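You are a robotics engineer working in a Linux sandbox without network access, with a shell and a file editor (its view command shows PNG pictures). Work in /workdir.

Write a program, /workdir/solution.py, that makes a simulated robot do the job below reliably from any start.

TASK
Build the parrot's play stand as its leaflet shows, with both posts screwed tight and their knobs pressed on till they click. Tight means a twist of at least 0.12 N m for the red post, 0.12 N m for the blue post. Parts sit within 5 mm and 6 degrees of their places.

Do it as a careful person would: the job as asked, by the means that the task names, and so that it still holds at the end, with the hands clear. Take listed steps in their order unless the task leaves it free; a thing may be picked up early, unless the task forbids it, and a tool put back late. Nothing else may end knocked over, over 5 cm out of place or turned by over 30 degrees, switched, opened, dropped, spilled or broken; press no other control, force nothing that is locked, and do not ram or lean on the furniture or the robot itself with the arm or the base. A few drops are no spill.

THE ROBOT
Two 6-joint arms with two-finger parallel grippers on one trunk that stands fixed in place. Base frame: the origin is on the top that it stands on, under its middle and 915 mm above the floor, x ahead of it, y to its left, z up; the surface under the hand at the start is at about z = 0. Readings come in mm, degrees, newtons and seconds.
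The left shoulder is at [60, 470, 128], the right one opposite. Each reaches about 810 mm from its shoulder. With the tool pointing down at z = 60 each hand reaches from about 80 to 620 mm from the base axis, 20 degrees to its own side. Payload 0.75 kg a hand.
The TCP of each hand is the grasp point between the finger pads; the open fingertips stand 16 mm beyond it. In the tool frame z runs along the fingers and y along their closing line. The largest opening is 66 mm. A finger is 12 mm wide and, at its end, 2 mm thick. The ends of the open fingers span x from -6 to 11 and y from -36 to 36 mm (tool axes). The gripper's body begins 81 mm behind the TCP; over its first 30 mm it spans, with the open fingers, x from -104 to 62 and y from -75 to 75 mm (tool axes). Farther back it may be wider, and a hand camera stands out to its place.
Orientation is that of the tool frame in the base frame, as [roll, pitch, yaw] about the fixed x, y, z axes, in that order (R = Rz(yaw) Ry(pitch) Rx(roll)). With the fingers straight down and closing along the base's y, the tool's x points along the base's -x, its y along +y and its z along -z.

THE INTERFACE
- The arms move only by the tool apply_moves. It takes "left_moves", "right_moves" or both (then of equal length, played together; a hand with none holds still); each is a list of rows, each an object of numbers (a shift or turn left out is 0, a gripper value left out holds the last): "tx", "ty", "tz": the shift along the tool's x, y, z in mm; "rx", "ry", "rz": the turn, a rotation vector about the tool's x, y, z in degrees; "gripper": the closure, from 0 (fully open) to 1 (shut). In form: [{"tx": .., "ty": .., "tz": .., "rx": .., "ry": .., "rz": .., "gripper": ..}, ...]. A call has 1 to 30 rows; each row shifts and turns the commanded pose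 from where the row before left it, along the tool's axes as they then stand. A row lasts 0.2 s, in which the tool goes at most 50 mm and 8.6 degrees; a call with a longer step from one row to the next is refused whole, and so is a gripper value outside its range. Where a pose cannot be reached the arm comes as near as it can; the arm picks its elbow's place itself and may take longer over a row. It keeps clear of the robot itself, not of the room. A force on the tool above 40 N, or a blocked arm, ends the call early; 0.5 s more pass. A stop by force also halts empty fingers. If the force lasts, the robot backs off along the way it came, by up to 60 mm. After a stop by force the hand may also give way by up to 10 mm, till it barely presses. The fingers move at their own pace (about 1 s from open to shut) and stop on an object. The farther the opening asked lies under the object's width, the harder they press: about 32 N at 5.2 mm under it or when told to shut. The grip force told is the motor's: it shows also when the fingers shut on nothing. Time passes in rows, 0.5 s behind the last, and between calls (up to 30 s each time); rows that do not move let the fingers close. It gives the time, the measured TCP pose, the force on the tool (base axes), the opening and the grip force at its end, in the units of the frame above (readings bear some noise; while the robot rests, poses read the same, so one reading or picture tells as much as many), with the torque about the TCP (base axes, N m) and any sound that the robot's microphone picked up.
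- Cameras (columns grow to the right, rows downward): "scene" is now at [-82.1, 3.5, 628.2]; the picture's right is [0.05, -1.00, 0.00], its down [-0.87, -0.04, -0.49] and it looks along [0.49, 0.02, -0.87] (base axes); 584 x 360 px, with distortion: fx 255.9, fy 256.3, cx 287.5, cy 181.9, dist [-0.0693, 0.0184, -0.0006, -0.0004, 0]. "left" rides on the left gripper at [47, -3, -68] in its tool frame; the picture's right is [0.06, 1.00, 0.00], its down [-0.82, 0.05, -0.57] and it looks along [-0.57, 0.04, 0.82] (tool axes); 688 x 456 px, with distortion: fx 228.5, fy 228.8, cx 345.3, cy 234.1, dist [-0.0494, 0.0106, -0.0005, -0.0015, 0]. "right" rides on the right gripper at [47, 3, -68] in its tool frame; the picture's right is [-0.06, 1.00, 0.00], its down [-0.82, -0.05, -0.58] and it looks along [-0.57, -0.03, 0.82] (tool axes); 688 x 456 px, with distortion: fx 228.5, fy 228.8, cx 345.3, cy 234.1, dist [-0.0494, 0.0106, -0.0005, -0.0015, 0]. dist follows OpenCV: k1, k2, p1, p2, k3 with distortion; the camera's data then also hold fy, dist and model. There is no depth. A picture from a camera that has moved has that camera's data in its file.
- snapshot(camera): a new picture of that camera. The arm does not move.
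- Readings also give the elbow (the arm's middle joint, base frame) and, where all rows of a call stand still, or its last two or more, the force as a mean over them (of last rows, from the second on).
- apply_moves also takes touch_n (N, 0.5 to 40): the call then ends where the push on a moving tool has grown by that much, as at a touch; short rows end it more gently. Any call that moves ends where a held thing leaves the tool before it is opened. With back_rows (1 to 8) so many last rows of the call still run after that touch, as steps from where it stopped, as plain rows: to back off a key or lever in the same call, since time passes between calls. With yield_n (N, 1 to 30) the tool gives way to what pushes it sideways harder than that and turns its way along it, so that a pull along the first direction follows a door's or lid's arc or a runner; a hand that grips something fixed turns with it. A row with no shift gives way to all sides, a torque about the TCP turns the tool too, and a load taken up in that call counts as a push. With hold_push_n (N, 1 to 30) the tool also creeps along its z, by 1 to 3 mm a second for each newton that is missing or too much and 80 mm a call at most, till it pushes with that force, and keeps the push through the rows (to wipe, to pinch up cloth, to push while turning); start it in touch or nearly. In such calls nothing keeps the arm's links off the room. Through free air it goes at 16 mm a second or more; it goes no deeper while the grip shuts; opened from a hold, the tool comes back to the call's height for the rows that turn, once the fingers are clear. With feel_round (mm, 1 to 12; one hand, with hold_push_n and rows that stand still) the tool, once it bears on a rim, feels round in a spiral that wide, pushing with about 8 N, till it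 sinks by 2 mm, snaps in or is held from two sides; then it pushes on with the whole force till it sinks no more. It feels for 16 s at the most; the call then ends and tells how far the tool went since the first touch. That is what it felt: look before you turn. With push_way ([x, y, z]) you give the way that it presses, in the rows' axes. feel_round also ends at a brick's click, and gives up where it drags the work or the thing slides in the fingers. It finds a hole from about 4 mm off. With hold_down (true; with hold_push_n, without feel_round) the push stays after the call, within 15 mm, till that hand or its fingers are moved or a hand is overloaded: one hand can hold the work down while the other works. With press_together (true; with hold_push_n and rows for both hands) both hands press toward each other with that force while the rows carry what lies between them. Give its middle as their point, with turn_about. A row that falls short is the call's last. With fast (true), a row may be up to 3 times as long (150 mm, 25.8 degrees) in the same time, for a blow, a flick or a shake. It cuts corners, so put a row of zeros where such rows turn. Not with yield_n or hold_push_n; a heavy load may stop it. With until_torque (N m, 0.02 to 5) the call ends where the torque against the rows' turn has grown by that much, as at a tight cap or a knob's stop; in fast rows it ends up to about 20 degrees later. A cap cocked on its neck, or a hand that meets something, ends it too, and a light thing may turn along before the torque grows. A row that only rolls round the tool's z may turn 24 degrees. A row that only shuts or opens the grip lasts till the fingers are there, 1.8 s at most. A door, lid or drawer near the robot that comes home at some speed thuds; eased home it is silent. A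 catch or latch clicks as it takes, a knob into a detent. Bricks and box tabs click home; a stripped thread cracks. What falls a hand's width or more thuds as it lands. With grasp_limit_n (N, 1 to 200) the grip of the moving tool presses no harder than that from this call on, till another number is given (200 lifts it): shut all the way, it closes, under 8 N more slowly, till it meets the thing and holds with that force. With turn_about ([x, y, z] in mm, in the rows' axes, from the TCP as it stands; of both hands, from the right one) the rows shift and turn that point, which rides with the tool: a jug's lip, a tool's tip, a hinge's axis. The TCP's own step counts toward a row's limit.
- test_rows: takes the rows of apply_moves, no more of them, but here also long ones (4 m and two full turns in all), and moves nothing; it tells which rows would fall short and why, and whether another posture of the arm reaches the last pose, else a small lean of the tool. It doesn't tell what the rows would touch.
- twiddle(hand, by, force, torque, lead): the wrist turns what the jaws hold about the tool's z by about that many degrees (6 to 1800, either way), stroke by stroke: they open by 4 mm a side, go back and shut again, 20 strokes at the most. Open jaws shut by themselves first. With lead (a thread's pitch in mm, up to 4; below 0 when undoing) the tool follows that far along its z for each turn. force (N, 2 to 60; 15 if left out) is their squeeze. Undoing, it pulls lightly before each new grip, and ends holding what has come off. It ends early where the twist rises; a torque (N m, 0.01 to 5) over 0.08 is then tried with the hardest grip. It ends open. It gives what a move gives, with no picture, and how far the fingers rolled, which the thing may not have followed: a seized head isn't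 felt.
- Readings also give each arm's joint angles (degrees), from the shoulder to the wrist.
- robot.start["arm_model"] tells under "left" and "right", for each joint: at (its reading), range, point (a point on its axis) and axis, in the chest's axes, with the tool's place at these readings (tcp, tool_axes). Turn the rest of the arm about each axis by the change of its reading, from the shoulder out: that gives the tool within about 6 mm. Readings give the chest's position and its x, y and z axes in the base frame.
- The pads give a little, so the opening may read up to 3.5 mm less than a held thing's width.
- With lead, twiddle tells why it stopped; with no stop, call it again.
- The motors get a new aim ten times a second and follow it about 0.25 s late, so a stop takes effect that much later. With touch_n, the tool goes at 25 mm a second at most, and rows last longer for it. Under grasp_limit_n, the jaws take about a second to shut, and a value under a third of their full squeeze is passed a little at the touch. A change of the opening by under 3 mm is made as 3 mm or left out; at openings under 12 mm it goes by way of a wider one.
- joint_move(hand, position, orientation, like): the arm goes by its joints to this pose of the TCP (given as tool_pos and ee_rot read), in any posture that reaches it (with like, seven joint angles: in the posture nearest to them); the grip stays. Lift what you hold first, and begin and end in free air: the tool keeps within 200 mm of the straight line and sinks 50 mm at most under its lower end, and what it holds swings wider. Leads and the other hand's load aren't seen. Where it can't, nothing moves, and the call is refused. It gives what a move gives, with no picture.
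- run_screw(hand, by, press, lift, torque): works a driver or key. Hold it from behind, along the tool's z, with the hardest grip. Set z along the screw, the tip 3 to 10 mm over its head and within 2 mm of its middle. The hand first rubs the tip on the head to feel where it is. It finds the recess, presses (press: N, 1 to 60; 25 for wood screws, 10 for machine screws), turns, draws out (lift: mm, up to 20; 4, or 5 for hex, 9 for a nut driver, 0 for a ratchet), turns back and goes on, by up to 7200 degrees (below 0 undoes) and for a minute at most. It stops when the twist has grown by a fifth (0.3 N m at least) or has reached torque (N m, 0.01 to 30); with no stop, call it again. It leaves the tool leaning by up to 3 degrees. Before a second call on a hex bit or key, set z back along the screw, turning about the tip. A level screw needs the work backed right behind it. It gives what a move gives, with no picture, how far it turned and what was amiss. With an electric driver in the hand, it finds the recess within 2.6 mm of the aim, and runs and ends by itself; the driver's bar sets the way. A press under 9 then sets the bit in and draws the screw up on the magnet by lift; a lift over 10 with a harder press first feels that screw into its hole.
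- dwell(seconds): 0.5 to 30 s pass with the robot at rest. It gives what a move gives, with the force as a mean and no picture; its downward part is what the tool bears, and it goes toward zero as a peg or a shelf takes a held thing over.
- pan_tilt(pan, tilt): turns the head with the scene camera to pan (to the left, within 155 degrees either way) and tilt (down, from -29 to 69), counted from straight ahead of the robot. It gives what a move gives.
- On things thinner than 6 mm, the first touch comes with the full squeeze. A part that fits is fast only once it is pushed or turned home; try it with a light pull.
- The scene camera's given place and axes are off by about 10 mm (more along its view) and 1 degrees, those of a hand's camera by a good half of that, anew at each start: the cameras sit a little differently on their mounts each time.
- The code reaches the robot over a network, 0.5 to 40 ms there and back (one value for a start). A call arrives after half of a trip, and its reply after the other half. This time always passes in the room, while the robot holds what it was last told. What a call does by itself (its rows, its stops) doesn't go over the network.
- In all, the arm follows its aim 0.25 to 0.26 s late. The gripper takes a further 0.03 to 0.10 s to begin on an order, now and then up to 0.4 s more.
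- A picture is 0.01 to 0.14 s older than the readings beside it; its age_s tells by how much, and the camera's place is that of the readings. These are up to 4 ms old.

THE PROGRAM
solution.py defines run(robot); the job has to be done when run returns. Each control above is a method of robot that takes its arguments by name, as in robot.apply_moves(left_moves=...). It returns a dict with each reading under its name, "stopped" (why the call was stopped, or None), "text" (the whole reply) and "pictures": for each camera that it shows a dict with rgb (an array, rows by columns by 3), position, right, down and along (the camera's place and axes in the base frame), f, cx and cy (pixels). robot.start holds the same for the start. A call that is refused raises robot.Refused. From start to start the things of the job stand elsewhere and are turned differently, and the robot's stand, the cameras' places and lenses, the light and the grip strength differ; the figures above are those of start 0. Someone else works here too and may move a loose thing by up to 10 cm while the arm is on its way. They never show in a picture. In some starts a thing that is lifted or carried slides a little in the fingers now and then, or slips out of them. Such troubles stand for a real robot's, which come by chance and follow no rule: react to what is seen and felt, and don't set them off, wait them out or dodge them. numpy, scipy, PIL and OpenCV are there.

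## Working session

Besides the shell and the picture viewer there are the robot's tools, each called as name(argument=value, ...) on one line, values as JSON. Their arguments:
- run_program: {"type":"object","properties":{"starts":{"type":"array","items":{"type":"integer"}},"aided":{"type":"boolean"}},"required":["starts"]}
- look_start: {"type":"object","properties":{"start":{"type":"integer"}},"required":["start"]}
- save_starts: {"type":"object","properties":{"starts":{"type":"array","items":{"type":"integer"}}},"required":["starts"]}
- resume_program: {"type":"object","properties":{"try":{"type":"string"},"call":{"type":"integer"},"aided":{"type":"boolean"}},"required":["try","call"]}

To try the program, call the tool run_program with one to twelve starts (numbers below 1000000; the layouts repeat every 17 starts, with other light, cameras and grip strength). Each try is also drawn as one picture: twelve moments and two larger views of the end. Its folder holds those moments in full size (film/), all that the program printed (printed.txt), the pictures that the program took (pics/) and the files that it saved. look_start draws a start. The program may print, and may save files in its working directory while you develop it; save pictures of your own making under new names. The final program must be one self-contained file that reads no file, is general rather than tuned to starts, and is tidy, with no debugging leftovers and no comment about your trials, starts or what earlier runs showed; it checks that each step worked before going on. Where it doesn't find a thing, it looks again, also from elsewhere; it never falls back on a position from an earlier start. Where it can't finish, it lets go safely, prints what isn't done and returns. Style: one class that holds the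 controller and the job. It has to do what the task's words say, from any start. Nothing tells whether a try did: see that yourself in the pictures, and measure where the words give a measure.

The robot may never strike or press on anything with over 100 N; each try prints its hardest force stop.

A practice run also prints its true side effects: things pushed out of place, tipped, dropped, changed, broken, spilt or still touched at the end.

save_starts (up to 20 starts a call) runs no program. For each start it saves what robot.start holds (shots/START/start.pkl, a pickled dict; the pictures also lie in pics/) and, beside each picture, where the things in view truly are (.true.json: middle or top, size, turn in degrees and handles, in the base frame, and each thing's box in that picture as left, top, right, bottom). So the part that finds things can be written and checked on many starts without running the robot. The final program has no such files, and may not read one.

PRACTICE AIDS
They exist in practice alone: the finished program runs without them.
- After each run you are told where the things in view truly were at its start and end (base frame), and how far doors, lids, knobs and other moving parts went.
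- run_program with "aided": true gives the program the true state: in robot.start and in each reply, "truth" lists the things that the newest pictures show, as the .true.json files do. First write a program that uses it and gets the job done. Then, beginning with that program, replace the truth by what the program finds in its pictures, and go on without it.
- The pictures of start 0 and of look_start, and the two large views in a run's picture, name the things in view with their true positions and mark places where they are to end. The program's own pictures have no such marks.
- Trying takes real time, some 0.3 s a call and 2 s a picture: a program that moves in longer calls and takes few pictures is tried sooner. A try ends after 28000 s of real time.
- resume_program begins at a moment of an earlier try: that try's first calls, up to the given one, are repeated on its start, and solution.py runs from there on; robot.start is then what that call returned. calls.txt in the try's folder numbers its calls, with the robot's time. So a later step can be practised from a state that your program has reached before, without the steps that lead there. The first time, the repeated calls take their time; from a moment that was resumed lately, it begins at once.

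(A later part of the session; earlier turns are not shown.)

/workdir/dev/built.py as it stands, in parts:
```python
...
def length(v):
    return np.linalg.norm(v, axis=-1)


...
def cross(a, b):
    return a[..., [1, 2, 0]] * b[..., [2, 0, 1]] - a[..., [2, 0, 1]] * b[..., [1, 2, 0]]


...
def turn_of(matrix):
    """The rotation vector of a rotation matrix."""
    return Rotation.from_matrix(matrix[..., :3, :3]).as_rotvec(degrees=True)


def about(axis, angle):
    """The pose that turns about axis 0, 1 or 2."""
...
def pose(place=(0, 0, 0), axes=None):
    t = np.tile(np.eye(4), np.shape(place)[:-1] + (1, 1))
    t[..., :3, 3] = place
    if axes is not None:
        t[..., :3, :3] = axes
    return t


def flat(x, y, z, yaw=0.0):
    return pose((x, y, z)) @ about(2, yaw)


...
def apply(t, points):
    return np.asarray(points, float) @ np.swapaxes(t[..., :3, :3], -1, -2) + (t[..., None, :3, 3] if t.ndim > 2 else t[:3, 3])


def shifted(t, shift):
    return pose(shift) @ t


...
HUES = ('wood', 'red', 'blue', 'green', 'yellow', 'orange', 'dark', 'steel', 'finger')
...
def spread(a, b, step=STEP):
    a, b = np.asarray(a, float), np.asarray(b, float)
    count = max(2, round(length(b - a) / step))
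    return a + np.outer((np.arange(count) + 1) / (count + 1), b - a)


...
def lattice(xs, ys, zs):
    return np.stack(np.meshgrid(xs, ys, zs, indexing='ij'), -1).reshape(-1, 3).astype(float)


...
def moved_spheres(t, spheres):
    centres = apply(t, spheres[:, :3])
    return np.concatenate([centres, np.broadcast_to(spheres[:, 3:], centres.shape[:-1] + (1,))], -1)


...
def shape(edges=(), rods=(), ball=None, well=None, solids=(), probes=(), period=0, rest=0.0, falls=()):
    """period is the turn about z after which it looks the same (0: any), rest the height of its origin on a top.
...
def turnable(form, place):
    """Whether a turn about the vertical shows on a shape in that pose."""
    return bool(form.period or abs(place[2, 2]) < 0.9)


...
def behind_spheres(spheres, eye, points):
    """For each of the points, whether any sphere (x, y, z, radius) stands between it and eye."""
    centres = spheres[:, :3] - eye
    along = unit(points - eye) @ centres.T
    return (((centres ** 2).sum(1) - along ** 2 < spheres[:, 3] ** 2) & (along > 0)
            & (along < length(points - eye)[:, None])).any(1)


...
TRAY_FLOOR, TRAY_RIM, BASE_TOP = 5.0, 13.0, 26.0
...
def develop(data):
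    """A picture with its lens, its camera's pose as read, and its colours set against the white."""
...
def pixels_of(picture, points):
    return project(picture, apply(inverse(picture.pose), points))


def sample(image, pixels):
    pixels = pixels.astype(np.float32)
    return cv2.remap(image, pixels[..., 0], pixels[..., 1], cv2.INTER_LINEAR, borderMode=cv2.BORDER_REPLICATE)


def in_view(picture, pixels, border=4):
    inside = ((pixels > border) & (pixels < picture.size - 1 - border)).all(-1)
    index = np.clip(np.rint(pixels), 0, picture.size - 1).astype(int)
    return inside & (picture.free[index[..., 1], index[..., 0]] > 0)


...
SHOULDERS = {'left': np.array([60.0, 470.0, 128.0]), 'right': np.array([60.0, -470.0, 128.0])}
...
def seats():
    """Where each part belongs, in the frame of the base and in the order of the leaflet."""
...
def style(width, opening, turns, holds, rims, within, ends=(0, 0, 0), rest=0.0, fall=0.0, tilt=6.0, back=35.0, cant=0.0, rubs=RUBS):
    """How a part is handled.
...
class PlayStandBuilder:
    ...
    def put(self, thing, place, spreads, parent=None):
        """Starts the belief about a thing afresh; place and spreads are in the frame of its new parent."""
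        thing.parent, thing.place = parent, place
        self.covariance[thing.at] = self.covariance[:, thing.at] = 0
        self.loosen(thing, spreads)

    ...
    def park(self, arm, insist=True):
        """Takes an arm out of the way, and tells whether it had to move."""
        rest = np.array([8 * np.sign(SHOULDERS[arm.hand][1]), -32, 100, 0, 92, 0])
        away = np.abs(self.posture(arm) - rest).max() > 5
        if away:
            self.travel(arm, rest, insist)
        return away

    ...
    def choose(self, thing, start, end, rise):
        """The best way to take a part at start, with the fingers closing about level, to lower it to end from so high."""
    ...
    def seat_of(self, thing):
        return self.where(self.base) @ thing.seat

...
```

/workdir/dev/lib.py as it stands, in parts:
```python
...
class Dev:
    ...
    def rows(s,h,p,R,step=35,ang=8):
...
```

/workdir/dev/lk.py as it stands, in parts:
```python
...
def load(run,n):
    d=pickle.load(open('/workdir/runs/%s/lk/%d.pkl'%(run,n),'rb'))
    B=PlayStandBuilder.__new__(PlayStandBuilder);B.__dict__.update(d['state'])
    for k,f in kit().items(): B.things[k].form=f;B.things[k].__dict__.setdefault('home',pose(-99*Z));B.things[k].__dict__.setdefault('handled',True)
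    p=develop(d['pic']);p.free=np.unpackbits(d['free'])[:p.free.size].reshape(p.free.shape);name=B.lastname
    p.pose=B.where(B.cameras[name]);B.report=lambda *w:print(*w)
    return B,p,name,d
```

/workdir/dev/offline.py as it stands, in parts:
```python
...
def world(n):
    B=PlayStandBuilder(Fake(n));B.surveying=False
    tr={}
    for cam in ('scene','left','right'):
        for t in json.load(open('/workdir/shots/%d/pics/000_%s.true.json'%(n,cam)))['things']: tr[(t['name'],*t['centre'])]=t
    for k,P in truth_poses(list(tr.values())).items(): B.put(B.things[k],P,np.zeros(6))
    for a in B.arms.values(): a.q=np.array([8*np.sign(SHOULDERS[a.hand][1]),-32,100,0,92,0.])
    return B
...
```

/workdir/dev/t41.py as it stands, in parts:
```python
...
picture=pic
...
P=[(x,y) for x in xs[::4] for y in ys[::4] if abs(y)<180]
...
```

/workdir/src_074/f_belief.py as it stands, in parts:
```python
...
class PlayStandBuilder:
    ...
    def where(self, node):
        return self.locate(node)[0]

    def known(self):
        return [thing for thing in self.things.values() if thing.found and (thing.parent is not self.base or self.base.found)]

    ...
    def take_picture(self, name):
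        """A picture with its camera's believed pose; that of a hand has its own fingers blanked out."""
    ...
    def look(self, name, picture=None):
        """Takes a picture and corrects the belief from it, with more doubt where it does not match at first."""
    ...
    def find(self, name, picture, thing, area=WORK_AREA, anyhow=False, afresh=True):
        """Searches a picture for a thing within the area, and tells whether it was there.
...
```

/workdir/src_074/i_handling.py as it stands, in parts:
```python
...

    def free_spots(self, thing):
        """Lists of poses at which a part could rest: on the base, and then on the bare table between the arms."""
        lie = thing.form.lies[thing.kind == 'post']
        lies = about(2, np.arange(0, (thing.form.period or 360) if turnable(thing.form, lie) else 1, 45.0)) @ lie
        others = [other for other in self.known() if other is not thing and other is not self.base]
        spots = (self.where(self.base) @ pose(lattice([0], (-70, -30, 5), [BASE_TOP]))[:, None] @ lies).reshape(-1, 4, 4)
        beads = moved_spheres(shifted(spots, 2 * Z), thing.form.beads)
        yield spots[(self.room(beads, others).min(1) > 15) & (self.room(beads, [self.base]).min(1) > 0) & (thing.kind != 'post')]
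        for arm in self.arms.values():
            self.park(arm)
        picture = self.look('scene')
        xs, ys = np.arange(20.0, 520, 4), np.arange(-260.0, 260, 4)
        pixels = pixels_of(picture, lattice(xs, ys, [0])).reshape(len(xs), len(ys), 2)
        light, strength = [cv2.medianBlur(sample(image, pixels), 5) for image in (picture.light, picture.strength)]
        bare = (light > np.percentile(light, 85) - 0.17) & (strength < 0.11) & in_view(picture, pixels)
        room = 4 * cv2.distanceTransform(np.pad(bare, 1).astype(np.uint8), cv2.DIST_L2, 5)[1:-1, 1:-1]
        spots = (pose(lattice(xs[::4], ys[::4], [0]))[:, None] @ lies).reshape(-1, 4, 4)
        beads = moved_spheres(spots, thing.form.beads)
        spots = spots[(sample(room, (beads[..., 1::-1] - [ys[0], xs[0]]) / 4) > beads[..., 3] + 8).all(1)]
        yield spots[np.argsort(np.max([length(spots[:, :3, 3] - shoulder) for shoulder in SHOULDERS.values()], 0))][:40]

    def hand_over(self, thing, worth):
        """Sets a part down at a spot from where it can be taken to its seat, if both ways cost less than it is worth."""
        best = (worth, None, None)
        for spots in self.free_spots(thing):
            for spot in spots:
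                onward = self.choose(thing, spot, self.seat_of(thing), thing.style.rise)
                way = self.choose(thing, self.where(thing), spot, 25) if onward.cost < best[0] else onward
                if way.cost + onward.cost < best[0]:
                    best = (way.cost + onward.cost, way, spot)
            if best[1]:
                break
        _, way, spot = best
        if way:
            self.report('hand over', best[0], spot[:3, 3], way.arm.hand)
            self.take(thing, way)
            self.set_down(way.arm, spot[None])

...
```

View /workdir/dev/c.png

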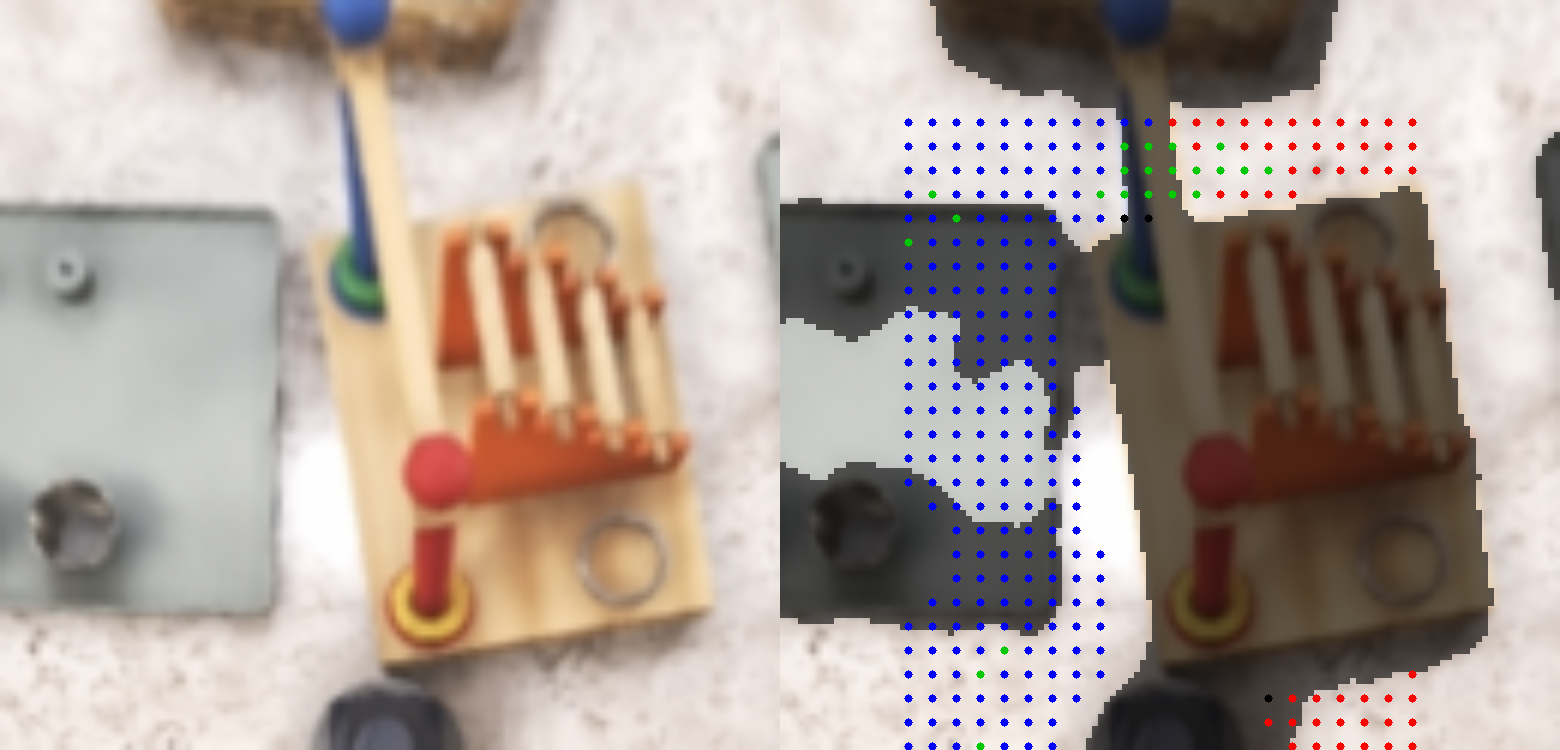

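```bash
cd /workdir && cat src/h_survey.py && sed -n 1,75p src/f_belief.py && cat dev/offline3.py && grep -n "def world" -A28 dev/*.py | head -60
```

```text
    # ------------------------------------------------------------ finding the parts

    def survey(self):
        """Finds every part, and learns how each arm and camera lies to its readings."""
        for arm in self.arms.values():
            self.park(arm)
        picture = self.take_picture('scene')
        self.find('scene', picture, self.base)
        for name, thing in self.things.items():
            if name.split()[0] in HUES:
                self.find('scene', picture, thing)
        for hand, spots in SURVEY_SPOTS.items():
            match = 0
            for spot in spots:
                picture = self.view(self.arms[hand], spot)
                if picture and spot is spots[0]:
                    self.find(hand, picture, self.base, afresh=not self.base.found)
                if picture:
                    self.look(hand, picture)
                    match = max(match, self.base.share)
                    for thing in self.things.values():
                        if not thing.found and thing is not self.base:
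                            self.find(hand, picture, thing, area_around(spot))
            self.park(self.arms[hand])
            if match < 0.3 and not self.arms[hand].calibrated:
                raise Trouble(f'the {hand} camera shows neither the base nor its own fingers clearly')
        for thing in self.things.values():
            if not thing.found:
                with suppress(Trouble):
                    self.search(thing, WORK_AREA.mean(0))
            thing.home = self.where(thing)
        self.surveying = False

    def look_at(self, spot, distance=370.0):
        """Looks down on a spot with each free hand that can, the nearer one first; yields the hand and its picture."""
        for hand in sorted(HANDS, key=lambda hand: length(SHOULDERS[hand][:2] - spot)):
            if not self.arms[hand].held:
                self.park(self.other(self.arms[hand]))
                picture = self.view(self.arms[hand], spot, distance)
                if picture:
                    yield hand, self.look(hand, picture)

    def is_there(self, thing):
        """Tells whether a close look shows a thing where it is believed to be."""
        self.loosen(thing, (1.5, 1.5, 0, 0, 0, turnable(thing.form, thing.place)))
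        distance = 370 if self.surveying else 230 + thing.form.radius
        for _ in self.look_at(apply(self.where(thing), thing.form.middle)[:2], distance):
            if thing.share > 0.55 and thing.shown > 10:
                return True
        return False

    def search(self, thing, around):
        """Looks for a thing, standing or fallen: around a spot, from the head, and then ever farther from the spot."""
        def views():
            for hand, picture in self.look_at(around):
                yield hand, picture, area_around(around)
            for arm in self.arms.values():
                self.park(arm)
            yield 'scene', self.look('scene'), WORK_AREA
            grid = lattice((100, 350), np.arange(-500, 501, 200), [0])[:, :2]
            for spot in grid[np.argsort(length(grid - around))]:
                for hand, picture in islice(self.look_at(spot), 1):
                    yield hand, picture, area_around(spot)

        thing.found = False
        for name, picture, area in views():
            thing.found = self.find(name, picture, thing, area, anyhow=not self.surveying) and self.is_there(thing)
            if thing.found:
                return
        raise Trouble(f'the {thing.name} is nowhere to be seen')


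# ---------------------------------------------------------------- the controller and the job

PLAY = np.array([1.0, 1.0, 1.0, 0.22, 0.22, 0.22])  # how far a tool may lie from where its arm's model puts it
MISFIT = np.array([0.12, 0.12, 0.12, 0.0012, 0.0012, 0.0012, 0.35])  # of a shape in one picture: mm, radians, pixels
WRIST, SHOULDER_JOINT = np.array([0, 0, 0, 1, 1, 1.0]), np.eye(6)[1]
WORK_AREA = np.array([[-60.0, -630.0], [500.0, 630.0]])
SURVEY_SPOTS = {'left': [(250, 60), (240, 250)], 'right': [(260, -200), (340, -390)]}
TALLEST_PART = 215.0
SURROUNDINGS = [shape(solids=[solid]) for solid in (
    box(475, 600, -200, 200, 0, 100), box(505, 600, -640, 460, 0, 150), box(600, 660, -640, 460, 0, 330),
    box(410, 620, -800, -640, 0, 340), drum(50, 0, 70), box(-150, 18, -32, 32, 0, 120), box(-150, 0, -25, 25, 0, 220),
    box(-150, -25, -25, 25, 0, 560), box(-150, -10, -60, 60, 560, 700))]


def area_around(spot, reach=170.0):
    return np.clip(spot + np.array([[-reach], [reach]]), *WORK_AREA)


class Trouble(Exception):
    """A step did not go as it should."""


class Blocked(Trouble):
    """No hand can take a part where it lies."""


class Misheld(Trouble):
    """A part sits in the fingers so that it cannot be put where it should go."""


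class PlayStandBuilder:
    """Keeps a belief about the arms, cameras and parts, corrects it from pictures, and builds the stand.

    The belief is a tree of nodes, each with its pose in its parent's frame, and one covariance over all of them.
    """

    def __init__(self, robot):
        self.robot = robot
        self.reading = robot.start
        self.covariance = np.zeros((0, 0))
        self.nodes = []
        self.fixed = self.new_unknowns(np.zeros(6))
        self.arms = {hand: self.new_arm(hand) for hand in HANDS}
        self.cameras = {hand: arm.camera for hand, arm in self.arms.items()}
        self.cameras['scene'] = self.new_node(None, camera_pose(robot.start['pictures']['scene']), (9, 9, 11, 1, 1, 1))
        self.things = {name: self.new_thing(name, form) for name, form in kit().items()}
        self.base = self.things['base']
        self.surveying, self.watching, self.clicked = True, False, False

    # ------------------------------------------------------------ belief

    def new_unknowns(self, spreads):
        count = len(self.covariance)
        self.covariance = np.pad(self.covariance, (0, len(spreads)))
        self.covariance[count:, count:] = np.diag(np.square(spreads))
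        return np.arange(count, count + len(spreads))

    def new_node(self, parent, place, spreads, arm=None, **more):
        self.nodes.append(Record(parent=parent, place=place, at=self.new_unknowns(spreads), arm=arm, **more))
        return self.nodes[-1]

    def new_thing(self, name, form):
        """A thing is found while its place is known, and fast once it is screwed tight or has clicked; home is where it stood."""
        kind = next((word for word in name.split() if word in STYLES), 'base')
        return self.new_node(None, np.eye(4), np.zeros(6), name=name, form=form, kind=kind, style=STYLES.get(kind),
                             ends=STYLES[kind].ends if kind in STYLES else None, seat=seats().get(name),
                             home=np.eye(4), found=False, handled=False, fast=kind not in ('post', 'knob'), share=0.0, shown=0.0)

    def new_arm(self, hand):
        """An arm's unknowns: its stand, each joint's offset and sag, the play that is left, and the camera's mount."""
        q = joints_of(self.reading, hand)
        told = links(hand, q)[0]
        arm = Record(hand=hand, q=q, aim=told, aim_known=False, calibrated=False, held=None, taken=None, grasped=0.0, closure=0.0, opening=OPEN, errors=np.zeros(12),
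from offline import *
for n in map(int,sys.argv[1:]):
    B=world(n);print('start',n,B.where(B.base)[:2,3],round(yaw_of(B.where(B.base))))
    for t in B.things.values(): t.found=True;t.home=B.where(t)
    B.park=lambda a:0;B.look=lambda name:develop(B.robot.start['pictures']['scene']);B.take=lambda *a:0;B.set_down=lambda *a:0
    o=''
    for name,seat in seats().items():
        t=B.things[name];t0=time.time()
        w=B.choose(t,B.where(t),B.seat_of(t),t.style.rise);o+=' %s %.1f%s(%.1fs)'%(name,w.cost,w.arm.hand[0] if w.cost<99 else '',time.time()-t0)
        if w.cost>8: B.hand_over(t,w.cost-2)
        if name=='red post': print([len(s) for s in B.free_spots(t)])
        B.put(t,seat,np.zeros(6),B.base);assert B.is_seated(t)
    print(o)
dev/offline.py:5:def world(n):
dev/offline.py-6-    B=PlayStandBuilder(Fake(n));B.surveying=False
dev/offline.py-7-    tr={}
dev/offline.py-8-    for cam in ('scene','left','right'):
dev/offline.py-9-        for t in json.load(open('/workdir/shots/%d/pics/000_%s.true.json'%(n,cam)))['things']: tr[(t['name'],*t['centre'])]=t
dev/offline.py-10-    for k,P in truth_poses(list(tr.values())).items(): B.put(B.things[k],P,np.zeros(6))
dev/offline.py-11-    for a in B.arms.values(): a.q=np.array([8*np.sign(SHOULDERS[a.hand][1]),-32,100,0,92,0.])
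dev/offline.py-12-    return B
dev/offline.py-13-if __name__=='__main__':
dev/offline.py-14-  for n in map(int,sys.argv[1:]):
dev/offline.py-15-    B=world(n);print('start',n,B.where(B.base)[:2,3],round(yaw_of(B.where(B.base))))
dev/offline.py-16-    for name,seat in seats().items():
dev/offline.py-17-        t=B.things[name];st=STYLES[t.kind];S=B.where(B.base)@seat;t0=time.time();o=''
dev/offline.py-18-        for h in HANDS:
dev/offline.py-19-            w=B.choose(t,B.where(t),S,st.rims[0]+10,[h])
dev/offline.py-20-            if w.cost<np.inf:
dev/offline.py-21-                a=w.arm;T=S@w.last@w.hold
dev/offline.py-22-                o+=' | %s %.1f hold %s lean %.0f q %s'%(h[0],w.cost,w.hold[:3,3].round(),angle_between(w.hold[:3,2],-Z),B.joints_to(a,T).round().astype(int))
dev/offline.py-23-        print('  %-11s'%name,o,'%.1fs'%(time.time()-t0))
dev/offline.py-24-        B.put(t,seat,np.zeros(6),B.base)
```

```bash
cd /workdir && grep -n "pan_tilt" src/*.py; python3 - <<'E'
def sub(f,a,b):
    s=open(f).read(); assert s.count(a)==1,(f,a,s.count(a)); open(f,'w').write(s.replace(a,b))
s=open('src/i_handling.py').read()
a=s.index("    def free_spots(self, thing):");b=s.index("    def hand_over(self, thing, worth):")
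s=s[:a]+'''    def free_spots(self, thing):
        """Lists of poses at which a part could rest: on the base, and then on the bare table, best between the arms."""
        def margins(points):
            return sample(room, (points[..., 1::-1] - TABLE[0, 0, 1::-1]) / 4)

        lie = thing.form.lies[thing.kind == 'post']
        lies = about(2, np.arange(0, (thing.form.period or 360) if turnable(thing.form, lie) else 1, 45.0)) @ lie
        others = [other for other in self.known() if other is not thing and other is not self.base]
        spots = (self.where(self.base) @ pose(lattice([0], (-70, -30, 5), [BASE_TOP]))[:, None] @ lies).reshape(-1, 4, 4)
        beads = moved_spheres(shifted(spots, 2 * Z), thing.form.beads)
        yield spots[(self.room(beads, others).min(1) > 15) & (self.room(beads, [self.base]).min(1) > 0) & (thing.kind != 'post')]
        for arm in self.arms.values():
            self.park(arm)
        bare = self.bare & self.bare_table(self.look('scene'), 0.3)
        bare &= self.room(np.insert(TABLE + 20 * Z, 3, 0, -1), others + [self.base]) > 6
        room = 4 * cv2.distanceTransform(np.pad(bare, 1).astype(np.uint8), cv2.DIST_L2, 5)[1:-1, 1:-1]
        tiles = TABLE.reshape(len(TABLE) // 5, 5, -1, 5, 3).swapaxes(1, 2).reshape(-1, 25, 3)
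        spots = (pose(tiles[np.arange(len(tiles)), margins(tiles).argmax(1)])[:, None] @ lies).reshape(-1, 4, 4)
        beads = moved_spheres(spots, thing.form.beads)
        spots = spots[(margins(beads) > beads[..., 3] + 8).all(1)]
        spots = spots[np.argsort(np.max([length(spots[:, :3, 3] - shoulder) for shoulder in SHOULDERS.values()], 0))]
        yield from np.split(spots[:120], [40])

'''+s[b:]
open('src/i_handling.py','w').write(s)
sub('src/f_belief.py',"TALLEST_PART = 215.0\n","TALLEST_PART = 215.0\nTABLE = lattice(np.arange(20, 520, 4), np.arange(-260, 260, 4), [0]).reshape(125, 130, 3)  # where parts may be set down\n")
sub('src/f_belief.py',"        self.surveying, self.watching, self.clicked = True, False, False\n","        self.surveying, self.watching, self.clicked = True, False, False\n        self.bare = np.ones(TABLE.shape[:2], bool)\n")
sub('src/h_survey.py','''        picture = self.take_picture('scene')
        self.find('scene', picture, self.base)
        for name, thing in self.things.items():
            if name.split()[0] in HUES:
                self.find('scene', picture, thing)
''','''        overview = self.take_picture('scene')
        self.find('scene', overview, self.base)
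        for name, thing in self.things.items():
            if name.split()[0] in HUES:
                self.find('scene', overview, thing)
''')
sub('src/h_survey.py','''        self.surveying = False

''','''        self.bare = self.bare_table(overview, 0.17)
        self.surveying = False

    def bare_table(self, picture, shade):
        """Which points of TABLE a picture from the head shows as bare, darkened by shade at most, or behind the stand."""
        picture.pose = self.where(self.cameras['scene'])
        pixels = pixels_of(picture, TABLE)
        light, strength = [cv2.medianBlur(sample(image, pixels), 5) for image in (picture.light, picture.strength)]
        stand = np.vstack([moved_spheres(self.where(thing), thing.form.beads + [0, 0, 0, 6])
                           for thing in self.things.values() if thing is self.base or thing.parent is self.base])
        hidden = np.array([behind_spheres(stand, picture.pose[:3, 3], row) for row in TABLE])
        return ((light > np.percentile(light, 85) - shade) & (strength < 0.11) | hidden) & in_view(picture, pixels)

''')
E
python3 dev/build.py; ls runs/074_start148/pics | head -8
cat > dev/t42.py <<'E'
from cpl import *
import json,glob
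from PIL import Image
def load_pic(p):
    d=json.load(open(p[:-4]+'.json'));d['rgb']=np.array(Image.open(p).convert('RGB'));return develop(d)
def scene_pics(run):
    return sorted(glob.glob('/workdir/runs/%s/pics/*_scene.png'%run),key=lambda p:int(p.split('/')[-1].split('_')[0]))
E
ls runs/073_start131/pics | head -5; ls runs | grep -E "start(0|4|12|17|21|29|38|46|51|55|63|68|72|80|85|89|97|102|106|114|119|123|131)$" | tail -20
```

```text
000_left.json
000_left.png
000_right.json
000_right.png
000_scene.json
000_scene.png
006_scene.json
006_scene.png
000_left.json
000_left.png
000_right.json
000_right.png
000_scene.json
040_start4
041_start4
042_start17
042_start29
043_start21
046_start38
059_start80
059_start89
059_start97
060_start80
061_start80
062_start80
063_start102
067_start106
067_start114
069_start119
073_start123
073_start131
```

```bash
cd /workdir && cat > dev/t43.py <<'E'
from t42 import *
import re
def bare_view(B,pic):
    return (B.bare*255).astype(np.uint8)
def test(run,n,fix=None,picrun=None,later=None):
    B=cp(run,n);P=scene_pics(picrun or run)
    first=load_pic(P[1]);now=load_pic(later or [p for p in P if int(p.split('/')[-1].split('_')[0])>n][0])
    if fix: fix(B,first)
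    par={k:t.parent for k,t in B.things.items()}
    for t in B.things.values(): 
        if t.parent is B.base: t.parent=None;t.keep=1
    B.bare=B.bare_table(first,0.17)
    for k,t in B.things.items(): t.parent=par[k]
    B.park=lambda *a,**k:None;B.look=lambda name:now;B.take=lambda *a:0;B.set_down=lambda *a:0
    print(run,'base',B.where(B.base)[:2,3].round(),turn_of(B.where(B.base))[2].round())
    for name in ('cup 1','cup 2'):
        t=B.things[name];t0=time.time()
        w=B.choose(t,B.where(t),B.seat_of(t),t.style.rise);print(' ',name,'direct',round(w.cost,1),[len(s) for s in B.free_spots(t)])
        if w.cost>=8: B.hand_over(t,w.cost-2);print('   %.1fs'%(time.time()-t0))
    return np.hstack([B.bare,B.bare&B.bare_table(now,0.3)])[::-1,::-1]
def fix(B,first):
    B.base.place=flat(220,-80,0,10);B.cameras['scene'].place=first.pose
    for n,p in (('cup 1',(151,290)),('cup 2',(150,200))): t=B.things[n];t.place=pose((*p,t.place[2,3]))
ims=[test('073_start131',772,fix,'074_start148','/workdir/runs/074_start148/pics/724_scene.png')]
for run in ('073_start131','073_start123','069_start119','067_start114','067_start106','063_start102','059_start97','059_start89'):
    m=re.findall(r'^ *(\d+) .*CHECKPOINT DONE rung 4',open('/workdir/runs/%s/out.txt'%run).read(),re.M)
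    if m: ims.append(test(run,int(m[0])))
while len(ims)%3: ims.append(ims[0]*0)
cv2.imwrite('/workdir/dev/c.png',cv2.resize(np.vstack([np.hstack([np.pad(i,2,constant_values=1) for i in ims[k:k+3]]) for k in range(0,len(ims),3)]).astype(np.uint8)*255,None,fx=2,fy=2,interpolation=cv2.INTER_NEAREST))
E
cd dev && time python3 t43.py
```

```text
073_start131 base [220. -80.] 10.0
  cup 1 direct inf [0, 40, 38]
hand over 4.349171214554526 [408. -64.   0.] left
   5.5s
  cup 2 direct inf [0, 40, 38]
hand over 4.496204929685574 [408. -64.   0.] left
   5.5s
073_start131 base [222. -79.] 8.0
  cup 1 direct inf [0, 40, 13]
hand over 3.806717535951363 [ 60. 132.   0.] left
   5.3s
  cup 2 direct inf [0, 40, 13]
hand over 3.9854343384088144 [ 60. 132.   0.] left
   5.2s
073_start123 base [ 232. -128.] -1.0
  cup 1 direct 7.8 [0, 40, 23]
  cup 2 direct inf [0, 40, 23]
hand over 1.4694733546950938 [ 76. 104.   0.] left
   5.8s
069_start119 base [253. -77.] -175.0
  cup 1 direct 1.4 [0, 40, 4]
  cup 2 direct 0.2 [0, 40, 4]
067_start114 base [223. -78.] 8.0
  cup 1 direct inf [0, 40, 15]
hand over 5.447083467663159 [52. 88.  0.] left
   6.6s
  cup 2 direct inf [0, 40, 15]
hand over 5.434211479949652 [52. 88.  0.] left
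   6.1s
067_start106 base [ 238. -127.] -7.0
  cup 1 direct 4.3 [0, 40, 22]
  cup 2 direct inf [0, 40, 22]
hand over 1.0360959085568444 [ 80. 100.   0.] left
   6.0s
063_start102 base [248. -77.] -174.0
  cup 1 direct 1.2 [0, 38, 0]
  cup 2 direct 0.2 [0, 38, 0]
059_start97 base [224. -78.] 7.0
  cup 1 direct 12.2 [0, 40, 15]
hand over 3.2812224459130106 [ 60. 120.   0.] left
   5.1s
  cup 2 direct inf [0, 40, 15]
hand over 3.4417939630644385 [ 60. 120.   0.] left
   4.8s
059_start89 base [ 235. -114.] -4.0
  cup 1 direct 4.1 [0, 40, 23]
  cup 2 direct inf [0, 40, 23]
hand over 1.3970090234015602 [ 76. 104.   0.] left
   6.5s
real	1m7.343s
user	1m11.780s
sys	0m0.487s
```

View /workdir/dev/c.png

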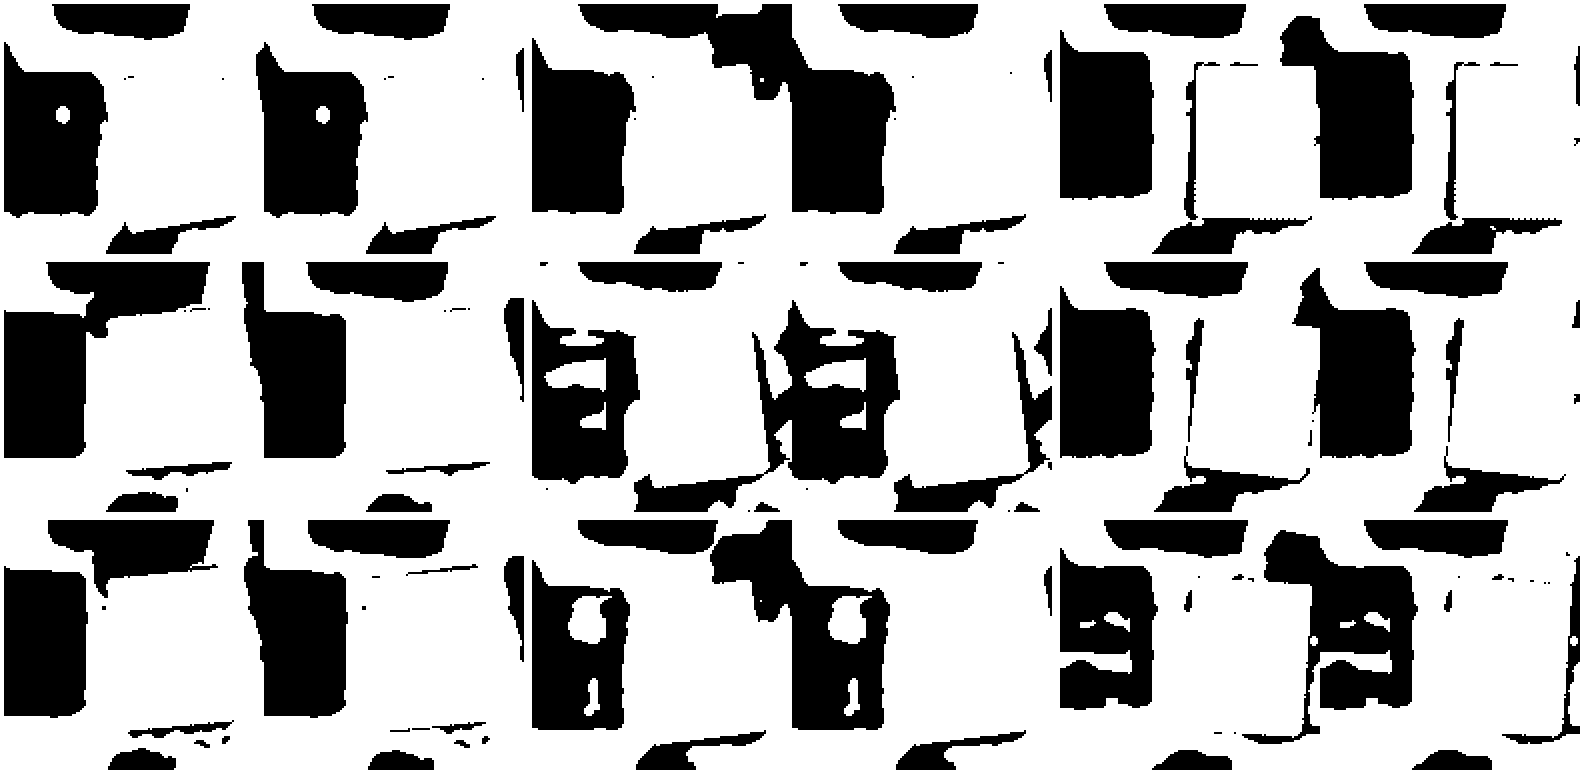

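```bash
cd /workdir/dev && python3 - <<'E'
from t42 import *
ims=[]
for run in ('074_start148','073_start131','069_start119','067_start114'):
    P=scene_pics(run);print(P[:3]);ims.append(cv2.imread(P[1]))
cv2.imwrite('/workdir/dev/c.png',np.vstack([np.hstack(ims[:2]),np.hstack(ims[2:])]))
E
```

```text
['/workdir/runs/074_start148/pics/000_scene.png', '/workdir/runs/074_start148/pics/006_scene.png', '/workdir/runs/074_start148/pics/020_scene.png']
['/workdir/runs/073_start131/pics/000_scene.png', '/workdir/runs/073_start131/pics/006_scene.png', '/workdir/runs/073_start131/pics/020_scene.png']
['/workdir/runs/069_start119/pics/000_scene.png', '/workdir/runs/069_start119/pics/006_scene.png', '/workdir/runs/069_start119/pics/020_scene.png']
['/workdir/runs/067_start114/pics/000_scene.png', '/workdir/runs/067_start114/pics/006_scene.png', '/workdir/runs/067_start114/pics/028_scene.png']
```

View /workdir/dev/c.png

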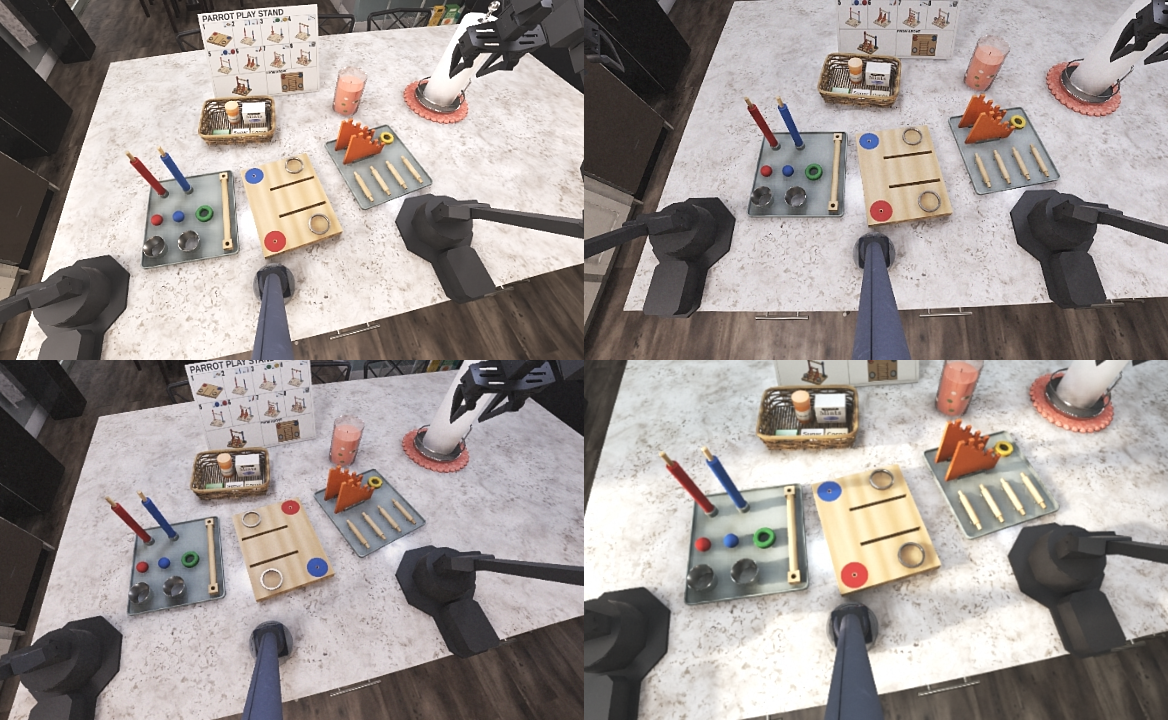

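```bash
cd /workdir/dev && sed -n 14,36p ../src/d_vision.py && cat > t44.py <<'E'
from t42 import *
import re
seen=set();rows=[]
for run in sorted(os.listdir('/workdir/runs'))[::-1]:
    m=re.match(r'(\d+)_start(\d+)$',run)
    if not m or int(m[1])<44 or m[2] in seen: continue
    P=scene_pics(run)
    if len(P)<5 or int(P[1].split('/')[-1][:3])>12: continue
    seen.add(m[2]);pic=load_pic(P[1]);pixels=pixels_of(pic,TABLE)
    light,strength=[cv2.medianBlur(sample(i,pixels),5) for i in (pic.light,pic.strength)]
    d=np.percentile(light,85)-light
    def box_(x0,x1,y0,y1): return (TABLE[...,0]>=x0)&(TABLE[...,0]<=x1)&(TABLE[...,1]>=y0)&(TABLE[...,1]<=y1)
    A,Bx,T=box_(35,80,90,165),box_(412,440,-80,40),box_(190,300,150,255)
    rows.append((run,np.percentile(d[A],98),np.percentile(d[Bx],98),np.percentile(d[T],25),np.percentile(strength[A],98),np.percentile(strength[Bx],98)))
print(len(rows));a=np.array([r[1:] for r in rows])
print(np.percentile(a,[0,5,25,50,75,90,95,100],axis=0).round(2))
print('both dark',[(r[0],round(r[1],2),round(r[2],2)) for r in rows if r[1]>.17 and r[2]>.17])
print('A',(a[:,0]>.17).sum(),'B',(a[:,1]>.17).sum())
E
python3 t44.py
```

```text
def camera_pose(data):
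    return pose(data['position'], Rotation.from_matrix(np.array([data['right'], data['down'], data['along']]).T).as_matrix())


def develop(data):
    """A picture with its lens, its camera's pose as read, and its colours set against the white."""
    rgb = np.asarray(data['rgb'], np.float32)
    soft = cv2.GaussianBlur(rgb, (0, 0), 0.7)
    log = np.log(soft + 10)
    a, b = log[..., 0] - log[..., 1], log[..., 1] - log[..., 2]
    pale = (soft.min(2) > 100) & (soft.max(2) < 252)
    white = np.zeros(2)
    for reach in (0.2, 0.12, 0.08):
        near = pale & (np.hypot(a - white[0], b - white[1]) < reach)
        if near.sum() > 1500:
            white = np.array([np.median(a[near]), np.median(b[near])])
    a, b = a - white[0], b - white[1]
    return Record(rgb=soft, light=log.mean(2), hue=np.degrees(np.arctan2(b, a)), strength=np.hypot(a, b),
                  focal=np.array([data['f'], data.get('fy', data['f'])]), centre=np.array([data['cx'], data['cy']]),
                  lens=np.array(data.get('dist', np.zeros(5)), float), size=np.array(rgb.shape[1::-1]),
                  pose=camera_pose(data), free=np.ones(rgb.shape[:2], np.uint8), maps={})


57
[[0.   0.   0.13 0.01 0.01]
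 [0.03 0.03 0.18 0.01 0.01]
 [0.04 0.06 0.29 0.02 0.02]
 [0.05 0.09 0.35 0.02 0.03]
 [0.07 0.22 0.4  0.03 0.09]
 [0.11 0.46 0.47 0.03 0.17]
 [0.13 0.55 0.49 0.04 0.28]
 [0.17 0.67 0.53 0.05 0.54]]
both dark [('067_start109', np.float32(0.17), np.float32(0.22))]
A 1 B 18
```

```bash
cd /workdir/dev && head -4 offline.py && cat > t45.py <<'E'
from offline import *
from multiprocessing import Pool
def job(a):
    n,x,y,yaw,front=a
    B=world(n)
    B.base.place=flat(x,y,0,yaw)
    for t in B.things.values(): t.found=True;t.home=B.where(t)
    corners=apply(B.base.place,lattice((-140,140),(-110,110),[0]))
    P=B.where(B.things['perch']);ax=P[:3,0]*np.sign(P[0,0]);ay=np.cross(Z,ax)
    def tray(p):
        d=p-P[:3,3];return (np.abs(d@ax)<135)&(d@ay>-24)&(d@ay<250)
    edge=np.vstack([spread(corners[i],corners[j]) for i,j in((0,1),(1,3),(3,2),(2,0))])
    if tray(edge).any() or length(edge[:,:2]).min()<55 or edge[:,0].max()>440 or edge[:,1].min()<-275: return None
    bare=~tray(TABLE)&(length(TABLE[...,:2])>62)&~((TABLE[...,0]>front)&(np.abs(TABLE[...,1]+20)<130))&(TABLE[...,1]>-250)
    B.bare=bare;B.bare_table=lambda *a:bare
    log=[]
    B.report=lambda *w:log.append(w)
    B.park=lambda a:0;B.look=lambda name:0;B.take=lambda *a:0;B.set_down=lambda *a:0
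    o=''
    for name,seat in seats().items():
        t=B.things[name];log.clear()
        w=B.choose(t,B.where(t),B.seat_of(t),t.style.rise)
        if w.cost>=8:
            B.hand_over(t,w.cost-2)
            o+=' | %s %.0f %s'%(name,w.cost,'-> %.0f %s'%(log[0][1],log[0][2].round().astype(int)) if log else 'NONE' if w.cost>99 else '')
        B.put(t,seat,np.zeros(6),B.base)
    return '%s%s'%(a[1:],o)
if __name__=='__main__':
    J=eval(sys.argv[1])
    with Pool(2) as p:
        for r in p.imap(job,J):
            if r: print(r,flush=True)
E
ls ../shots | head -30 | tr '\n' ' '; timeout 560 python3 t45.py "[(5010,x,y,yaw,f) for x,y in ((222,-80),) for yaw in (0,5,10,15,20) for f in (450,400)]"
```

```text
from core import *
class Fake:
    def __init__(s,n):
        s.start=pickle.load(open('/workdir/shots/%d/start.pkl'%n,'rb'))
0 1 10 11 12 13 14 15 16 2 3 4 5 5000 5001 5002 5003 5004 5005 5006 5007 5008 5009 5010 5011 5012 5013 5014 5015 5016 multiprocessing.pool.RemoteTraceback: 
"""
Traceback (most recent call last):
  File "/workdir/dev/t45.py", line 5, in job
    B=world(n)
  File "/workdir/dev/offline.py", line 6, in world
    B=PlayStandBuilder(Fake(n));B.surveying=False
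                       ~~~~^^^
  File "/workdir/dev/offline.py", line 4, in __init__
    s.start=pickle.load(open('/workdir/shots/%d/start.pkl'%n,'rb'))
                        ~~~~^^^^^^^^^^^^^^^^^^^^^^^^^^^^^^^^^^^^^^
FileNotFoundError: [Errno 2] No such file or directory: '/workdir/shots/5010/start.pkl'
"""

The above exception was the direct cause of the following exception:

Traceback (most recent call last):
  File "/workdir/dev/t45.py", line 31, in <module>
    for r in p.imap(job,J):
             ~~~~~~^^^^^^^
FileNotFoundError: [Errno 2] No such file or directory: '/workdir/shots/5010/start.pkl'
```

```bash
cd /workdir/dev && ls ../shots/*/start.pkl | wc -l; ls ../shots/12; timeout 560 python3 t45.py "[(12,x,y,yaw,f) for x,y in ((222,-80),) for yaw in (0,5,10,15,20) for f in (450,400)]"
```

```text
17
pics
start.pkl
(222, -80, 0, 450) | cup 2 inf -> 3 [ 60 100   0]
(222, -80, 0, 400) | cup 2 inf -> 3 [ 60 100   0]
(222, -80, 5, 450) | cup 2 inf -> 3 [ 60 100   0]
(222, -80, 5, 400) | cup 2 inf -> 3 [ 60 100   0]
(222, -80, 10, 450) | cup 1 inf -> 5 [408 -64   0] | cup 2 inf -> 5 [408 -64   0]
(222, -80, 10, 400) | cup 1 inf -> 5 [ 60 100   0] | cup 2 inf -> 5 [ 60 100   0]
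(222, -80, 15, 450) | cup 1 inf -> 4 [404  -8   0] | cup 2 inf -> 4 [404  -8   0]
(222, -80, 15, 400) | cup 1 inf -> 7 [ 60 120   0] | cup 2 inf -> 7 [ 60 120   0]
(222, -80, 20, 450) | cup 1 inf -> 3 [404 -12   0]
(222, -80, 20, 400) | cup 1 inf NONE
```

```bash
cd /workdir/dev && (timeout 3000 python3 t45.py "[(n,x,y,yaw,450) for n,x,y in ((12,225,-80),(4,240,-112),(0,263,-76),(5,265,-105)) for yaw in range(-180,180,15)]" > sweep1.txt 2>&1 &); sleep 570; cat sweep1.txt
```

```text
(225, -80, -180, 450)
(225, -80, -165, 450)
(225, -80, -90, 450)
(225, -80, -15, 450)
(225, -80, 0, 450) | cup 2 inf -> 3 [ 56 120   0]
(225, -80, 15, 450) | cup 1 inf -> 4 [ 60 120   0] | cup 2 inf -> 4 [ 60 120   0]
(225, -80, 90, 450) | cup 1 inf -> 1 [ 56 120   0]
(225, -80, 165, 450)
(240, -112, -180, 450) | red knob inf -> 0 [240 -42  26]
(240, -112, -165, 450)
(240, -112, -105, 450)
(240, -112, -90, 450) | green ring inf -> 11 [ 210 -112   26] | blue knob inf -> 0 [ 170 -112   26]
(240, -112, -75, 450) | green ring inf -> 11 [ 245 -111   26] | blue knob inf -> 0 [ 172 -130   26]
(240, -112, -15, 450)
(240, -112, 0, 450) | cup 2 inf -> 1 [ 76 120   0]
(240, -112, 15, 450) | cup 1 inf -> 1 [76 96  0] | cup 2 inf -> 2 [76 96  0]
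(240, -112, 75, 450) | cup 1 inf -> 0 [96 56  0]
(240, -112, 90, 450) | cup 1 inf -> 1 [ 76 120   0]
(240, -112, 105, 450) | red knob inf -> 0 [308 -94  26] | cup 1 inf -> 1 [356  36   0]
(240, -112, 165, 450) | red knob inf -> 0 [258 -44  26]
(263, -76, -180, 450)
(263, -76, -165, 450) | yellow ring 13 -> 10 [245  -8  26]
(263, -76, -150, 450)
(263, -76, -135, 450)
(263, -76, -120, 450) | green ring 8  | blue knob inf -> 0 [202 -41  26]
(263, -76, -105, 450) | green ring 10  | blue knob inf -> 0 [195 -58  26]
(263, -76, -90, 450) | blue knob inf -> 0 [193 -76  26]
(263, -76, -75, 450) | green ring 9 
(263, -76, -60, 450) | green ring 8 
(263, -76, -45, 450)
(263, -76, -30, 450)
(263, -76, -15, 450)
(263, -76, 0, 450) | cup 2 9 -> 1 [  68 -100    0]
(263, -76, 15, 450) | cup 1 inf -> 1 [ 80 120   0] | cup 2 inf -> 1 [ 80 120   0]
(263, -76, 30, 450) | cup 1 inf -> 1 [80 96  0]
(263, -76, 45, 450) | cup 1 inf -> 1 [ 76 100   0]
(263, -76, 60, 450) | cup 1 inf -> 0 [104  60   0]
(263, -76, 75, 450) | cup 1 inf -> 0 [104  60   0]
(263, -76, 90, 450) | cup 1 inf -> 0 [ 96 -60   0]
(263, -76, 105, 450) | cup 1 inf -> 1 [ 76 120   0]
(263, -76, 120, 450) | cup 1 inf -> 1 [ 56 120   0]
(263, -76, 135, 450) | red knob inf -> 0 [312 -27  26] | cup 1 inf -> 1 [ 80 100   0]
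(263, -76, 150, 450) | red knob inf -> 0 [298 -15  26] | cup 1 inf -> 1 [76 76  0]
(263, -76, 165, 450) | red knob inf -> 0 [281  -8  26]
(265, -105, -180, 450) | red knob inf -> 0 [265 -35  26]
(265, -105, -165, 450)
(265, -105, -150, 450) | blue knob inf -> 0 [230 -44  26]
(265, -105, -105, 450) | blue knob inf -> 0 [197 -87  26]
(265, -105, -90, 450) | blue knob inf -> 0 [ 235 -105   26]
(265, -105, -75, 450) | green ring inf -> 11 [ 236 -113   26] | blue knob inf -> 0 [ 197 -123   26]
(265, -105, -30, 450)
(265, -105, -15, 450)
(265, -105, 0, 450)
(265, -105, 15, 450) | cup 1 inf -> 1 [80 80  0] | cup 2 inf -> 1 [80 80  0]
(265, -105, 30, 450) | cup 1 inf -> 1 [100  80   0] | cup 2 inf -> 1 [96 64  0]
(265, -105, 75, 450) | cup 1 inf -> 0 [120  60   0]
(265, -105, 90, 450) | cup 1 inf -> 0 [96 64  0]
(265, -105, 105, 450) | red knob inf -> 1 [294 -97  26] | cup 1 inf -> 0 [96 64  0]
(265, -105, 150, 450) | red knob inf -> 0 [300 -44  26] | cup 1 inf -> 1 [96 56  0]
(265, -105, 165, 450) | perch 9 -> 3 [283 -37  26] | red knob inf -> 0 [283 -37  26]
```

```bash
cd /workdir && grep -n "out of reach" -B12 -A6 src/f_belief.py | head -60; grep -v -E "snapshot$|apply_moves$" runs/074_start133/calls.txt | head -20; sed -n 85,135p runs/074_start133/calls.txt | awk '{printf "%s %s %s; ", $1,$2,$4}'
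```

```text
147-            self.follow(arm, joints_of(reading, hand))
148-            arm.opening = max(reading[hand + '_opening'], 0.0)
149-        for arm in self.arms.values():
150-            if arm.held and arm.opening < 3:
151-                thing, arm.held = arm.held, None
152-                self.put(thing, self.where(thing), np.zeros(6))
153-                thing.found = False
154-                self.guess_aim(arm)
155-                raise Trouble(f'the {thing.name} has slipped out of the fingers')
156-            if arm.held and abs(arm.opening - arm.grasped) > 2:
157-                self.allow_slip(arm, 3)
158-                arm.grasped = arm.opening
159:        return reading['stopped'] or ('a pose is out of reach' if 'out of reach' in reading['text'] else None)
160-
161-    # ------------------------------------------------------------ seeing
162-
163-    def study(self, camera, picture, things, spheres):
164-        """Corrects the belief so that the things lie on their edges in the picture.
165-
1 0.8 s joint_move
3 3.5 s joint_move
99 148.6 s joint_move
114 176.9 s dwell
115 177.7 s joint_move
190 289.8 s joint_move
85 136.7 snapshot; 86 138.2 apply_moves; 87 138.2 snapshot; 88 139.6 apply_moves; 89 139.6 snapshot; 90 140.9 apply_moves; 91 141.0 snapshot; 92 142.3 apply_moves; 93 143.7 apply_moves; 94 144.6 apply_moves; 95 144.6 snapshot; 96 145.8 apply_moves; 97 147.4 apply_moves; 98 147.4 snapshot; 99 148.6 joint_move; 100 155.9 apply_moves; 101 159.0 apply_moves; 102 159.0 snapshot; 103 159.2 snapshot; 104 162.3 apply_moves; 105 162.3 snapshot; 106 164.7 apply_moves; 107 164.7 snapshot; 108 166.1 apply_moves; 109 166.1 snapshot; 110 167.4 apply_moves; 111 168.9 apply_moves; 112 168.9 snapshot; 113 175.3 apply_moves; 114 176.9 dwell; 115 177.7 joint_move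; 116 182.8 apply_moves; 117 186.2 apply_moves; 118 186.2 snapshot; 119 192.8 apply_moves; 120 193.5 apply_moves; 121 193.5 snapshot; 122 198.8 apply_moves; 123 198.8 snapshot; 124 199.0 snapshot; 125 200.4 apply_moves; 126 200.4 snapshot; 127 200.7 snapshot; 128 202.0 apply_moves; 129 202.0 snapshot; 130 202.2 snapshot; 131 203.6 apply_moves; 132 203.6 snapshot; 133 203.8 snapshot; 134 205.4 apply_moves; 135 206.7 apply_moves; 
```

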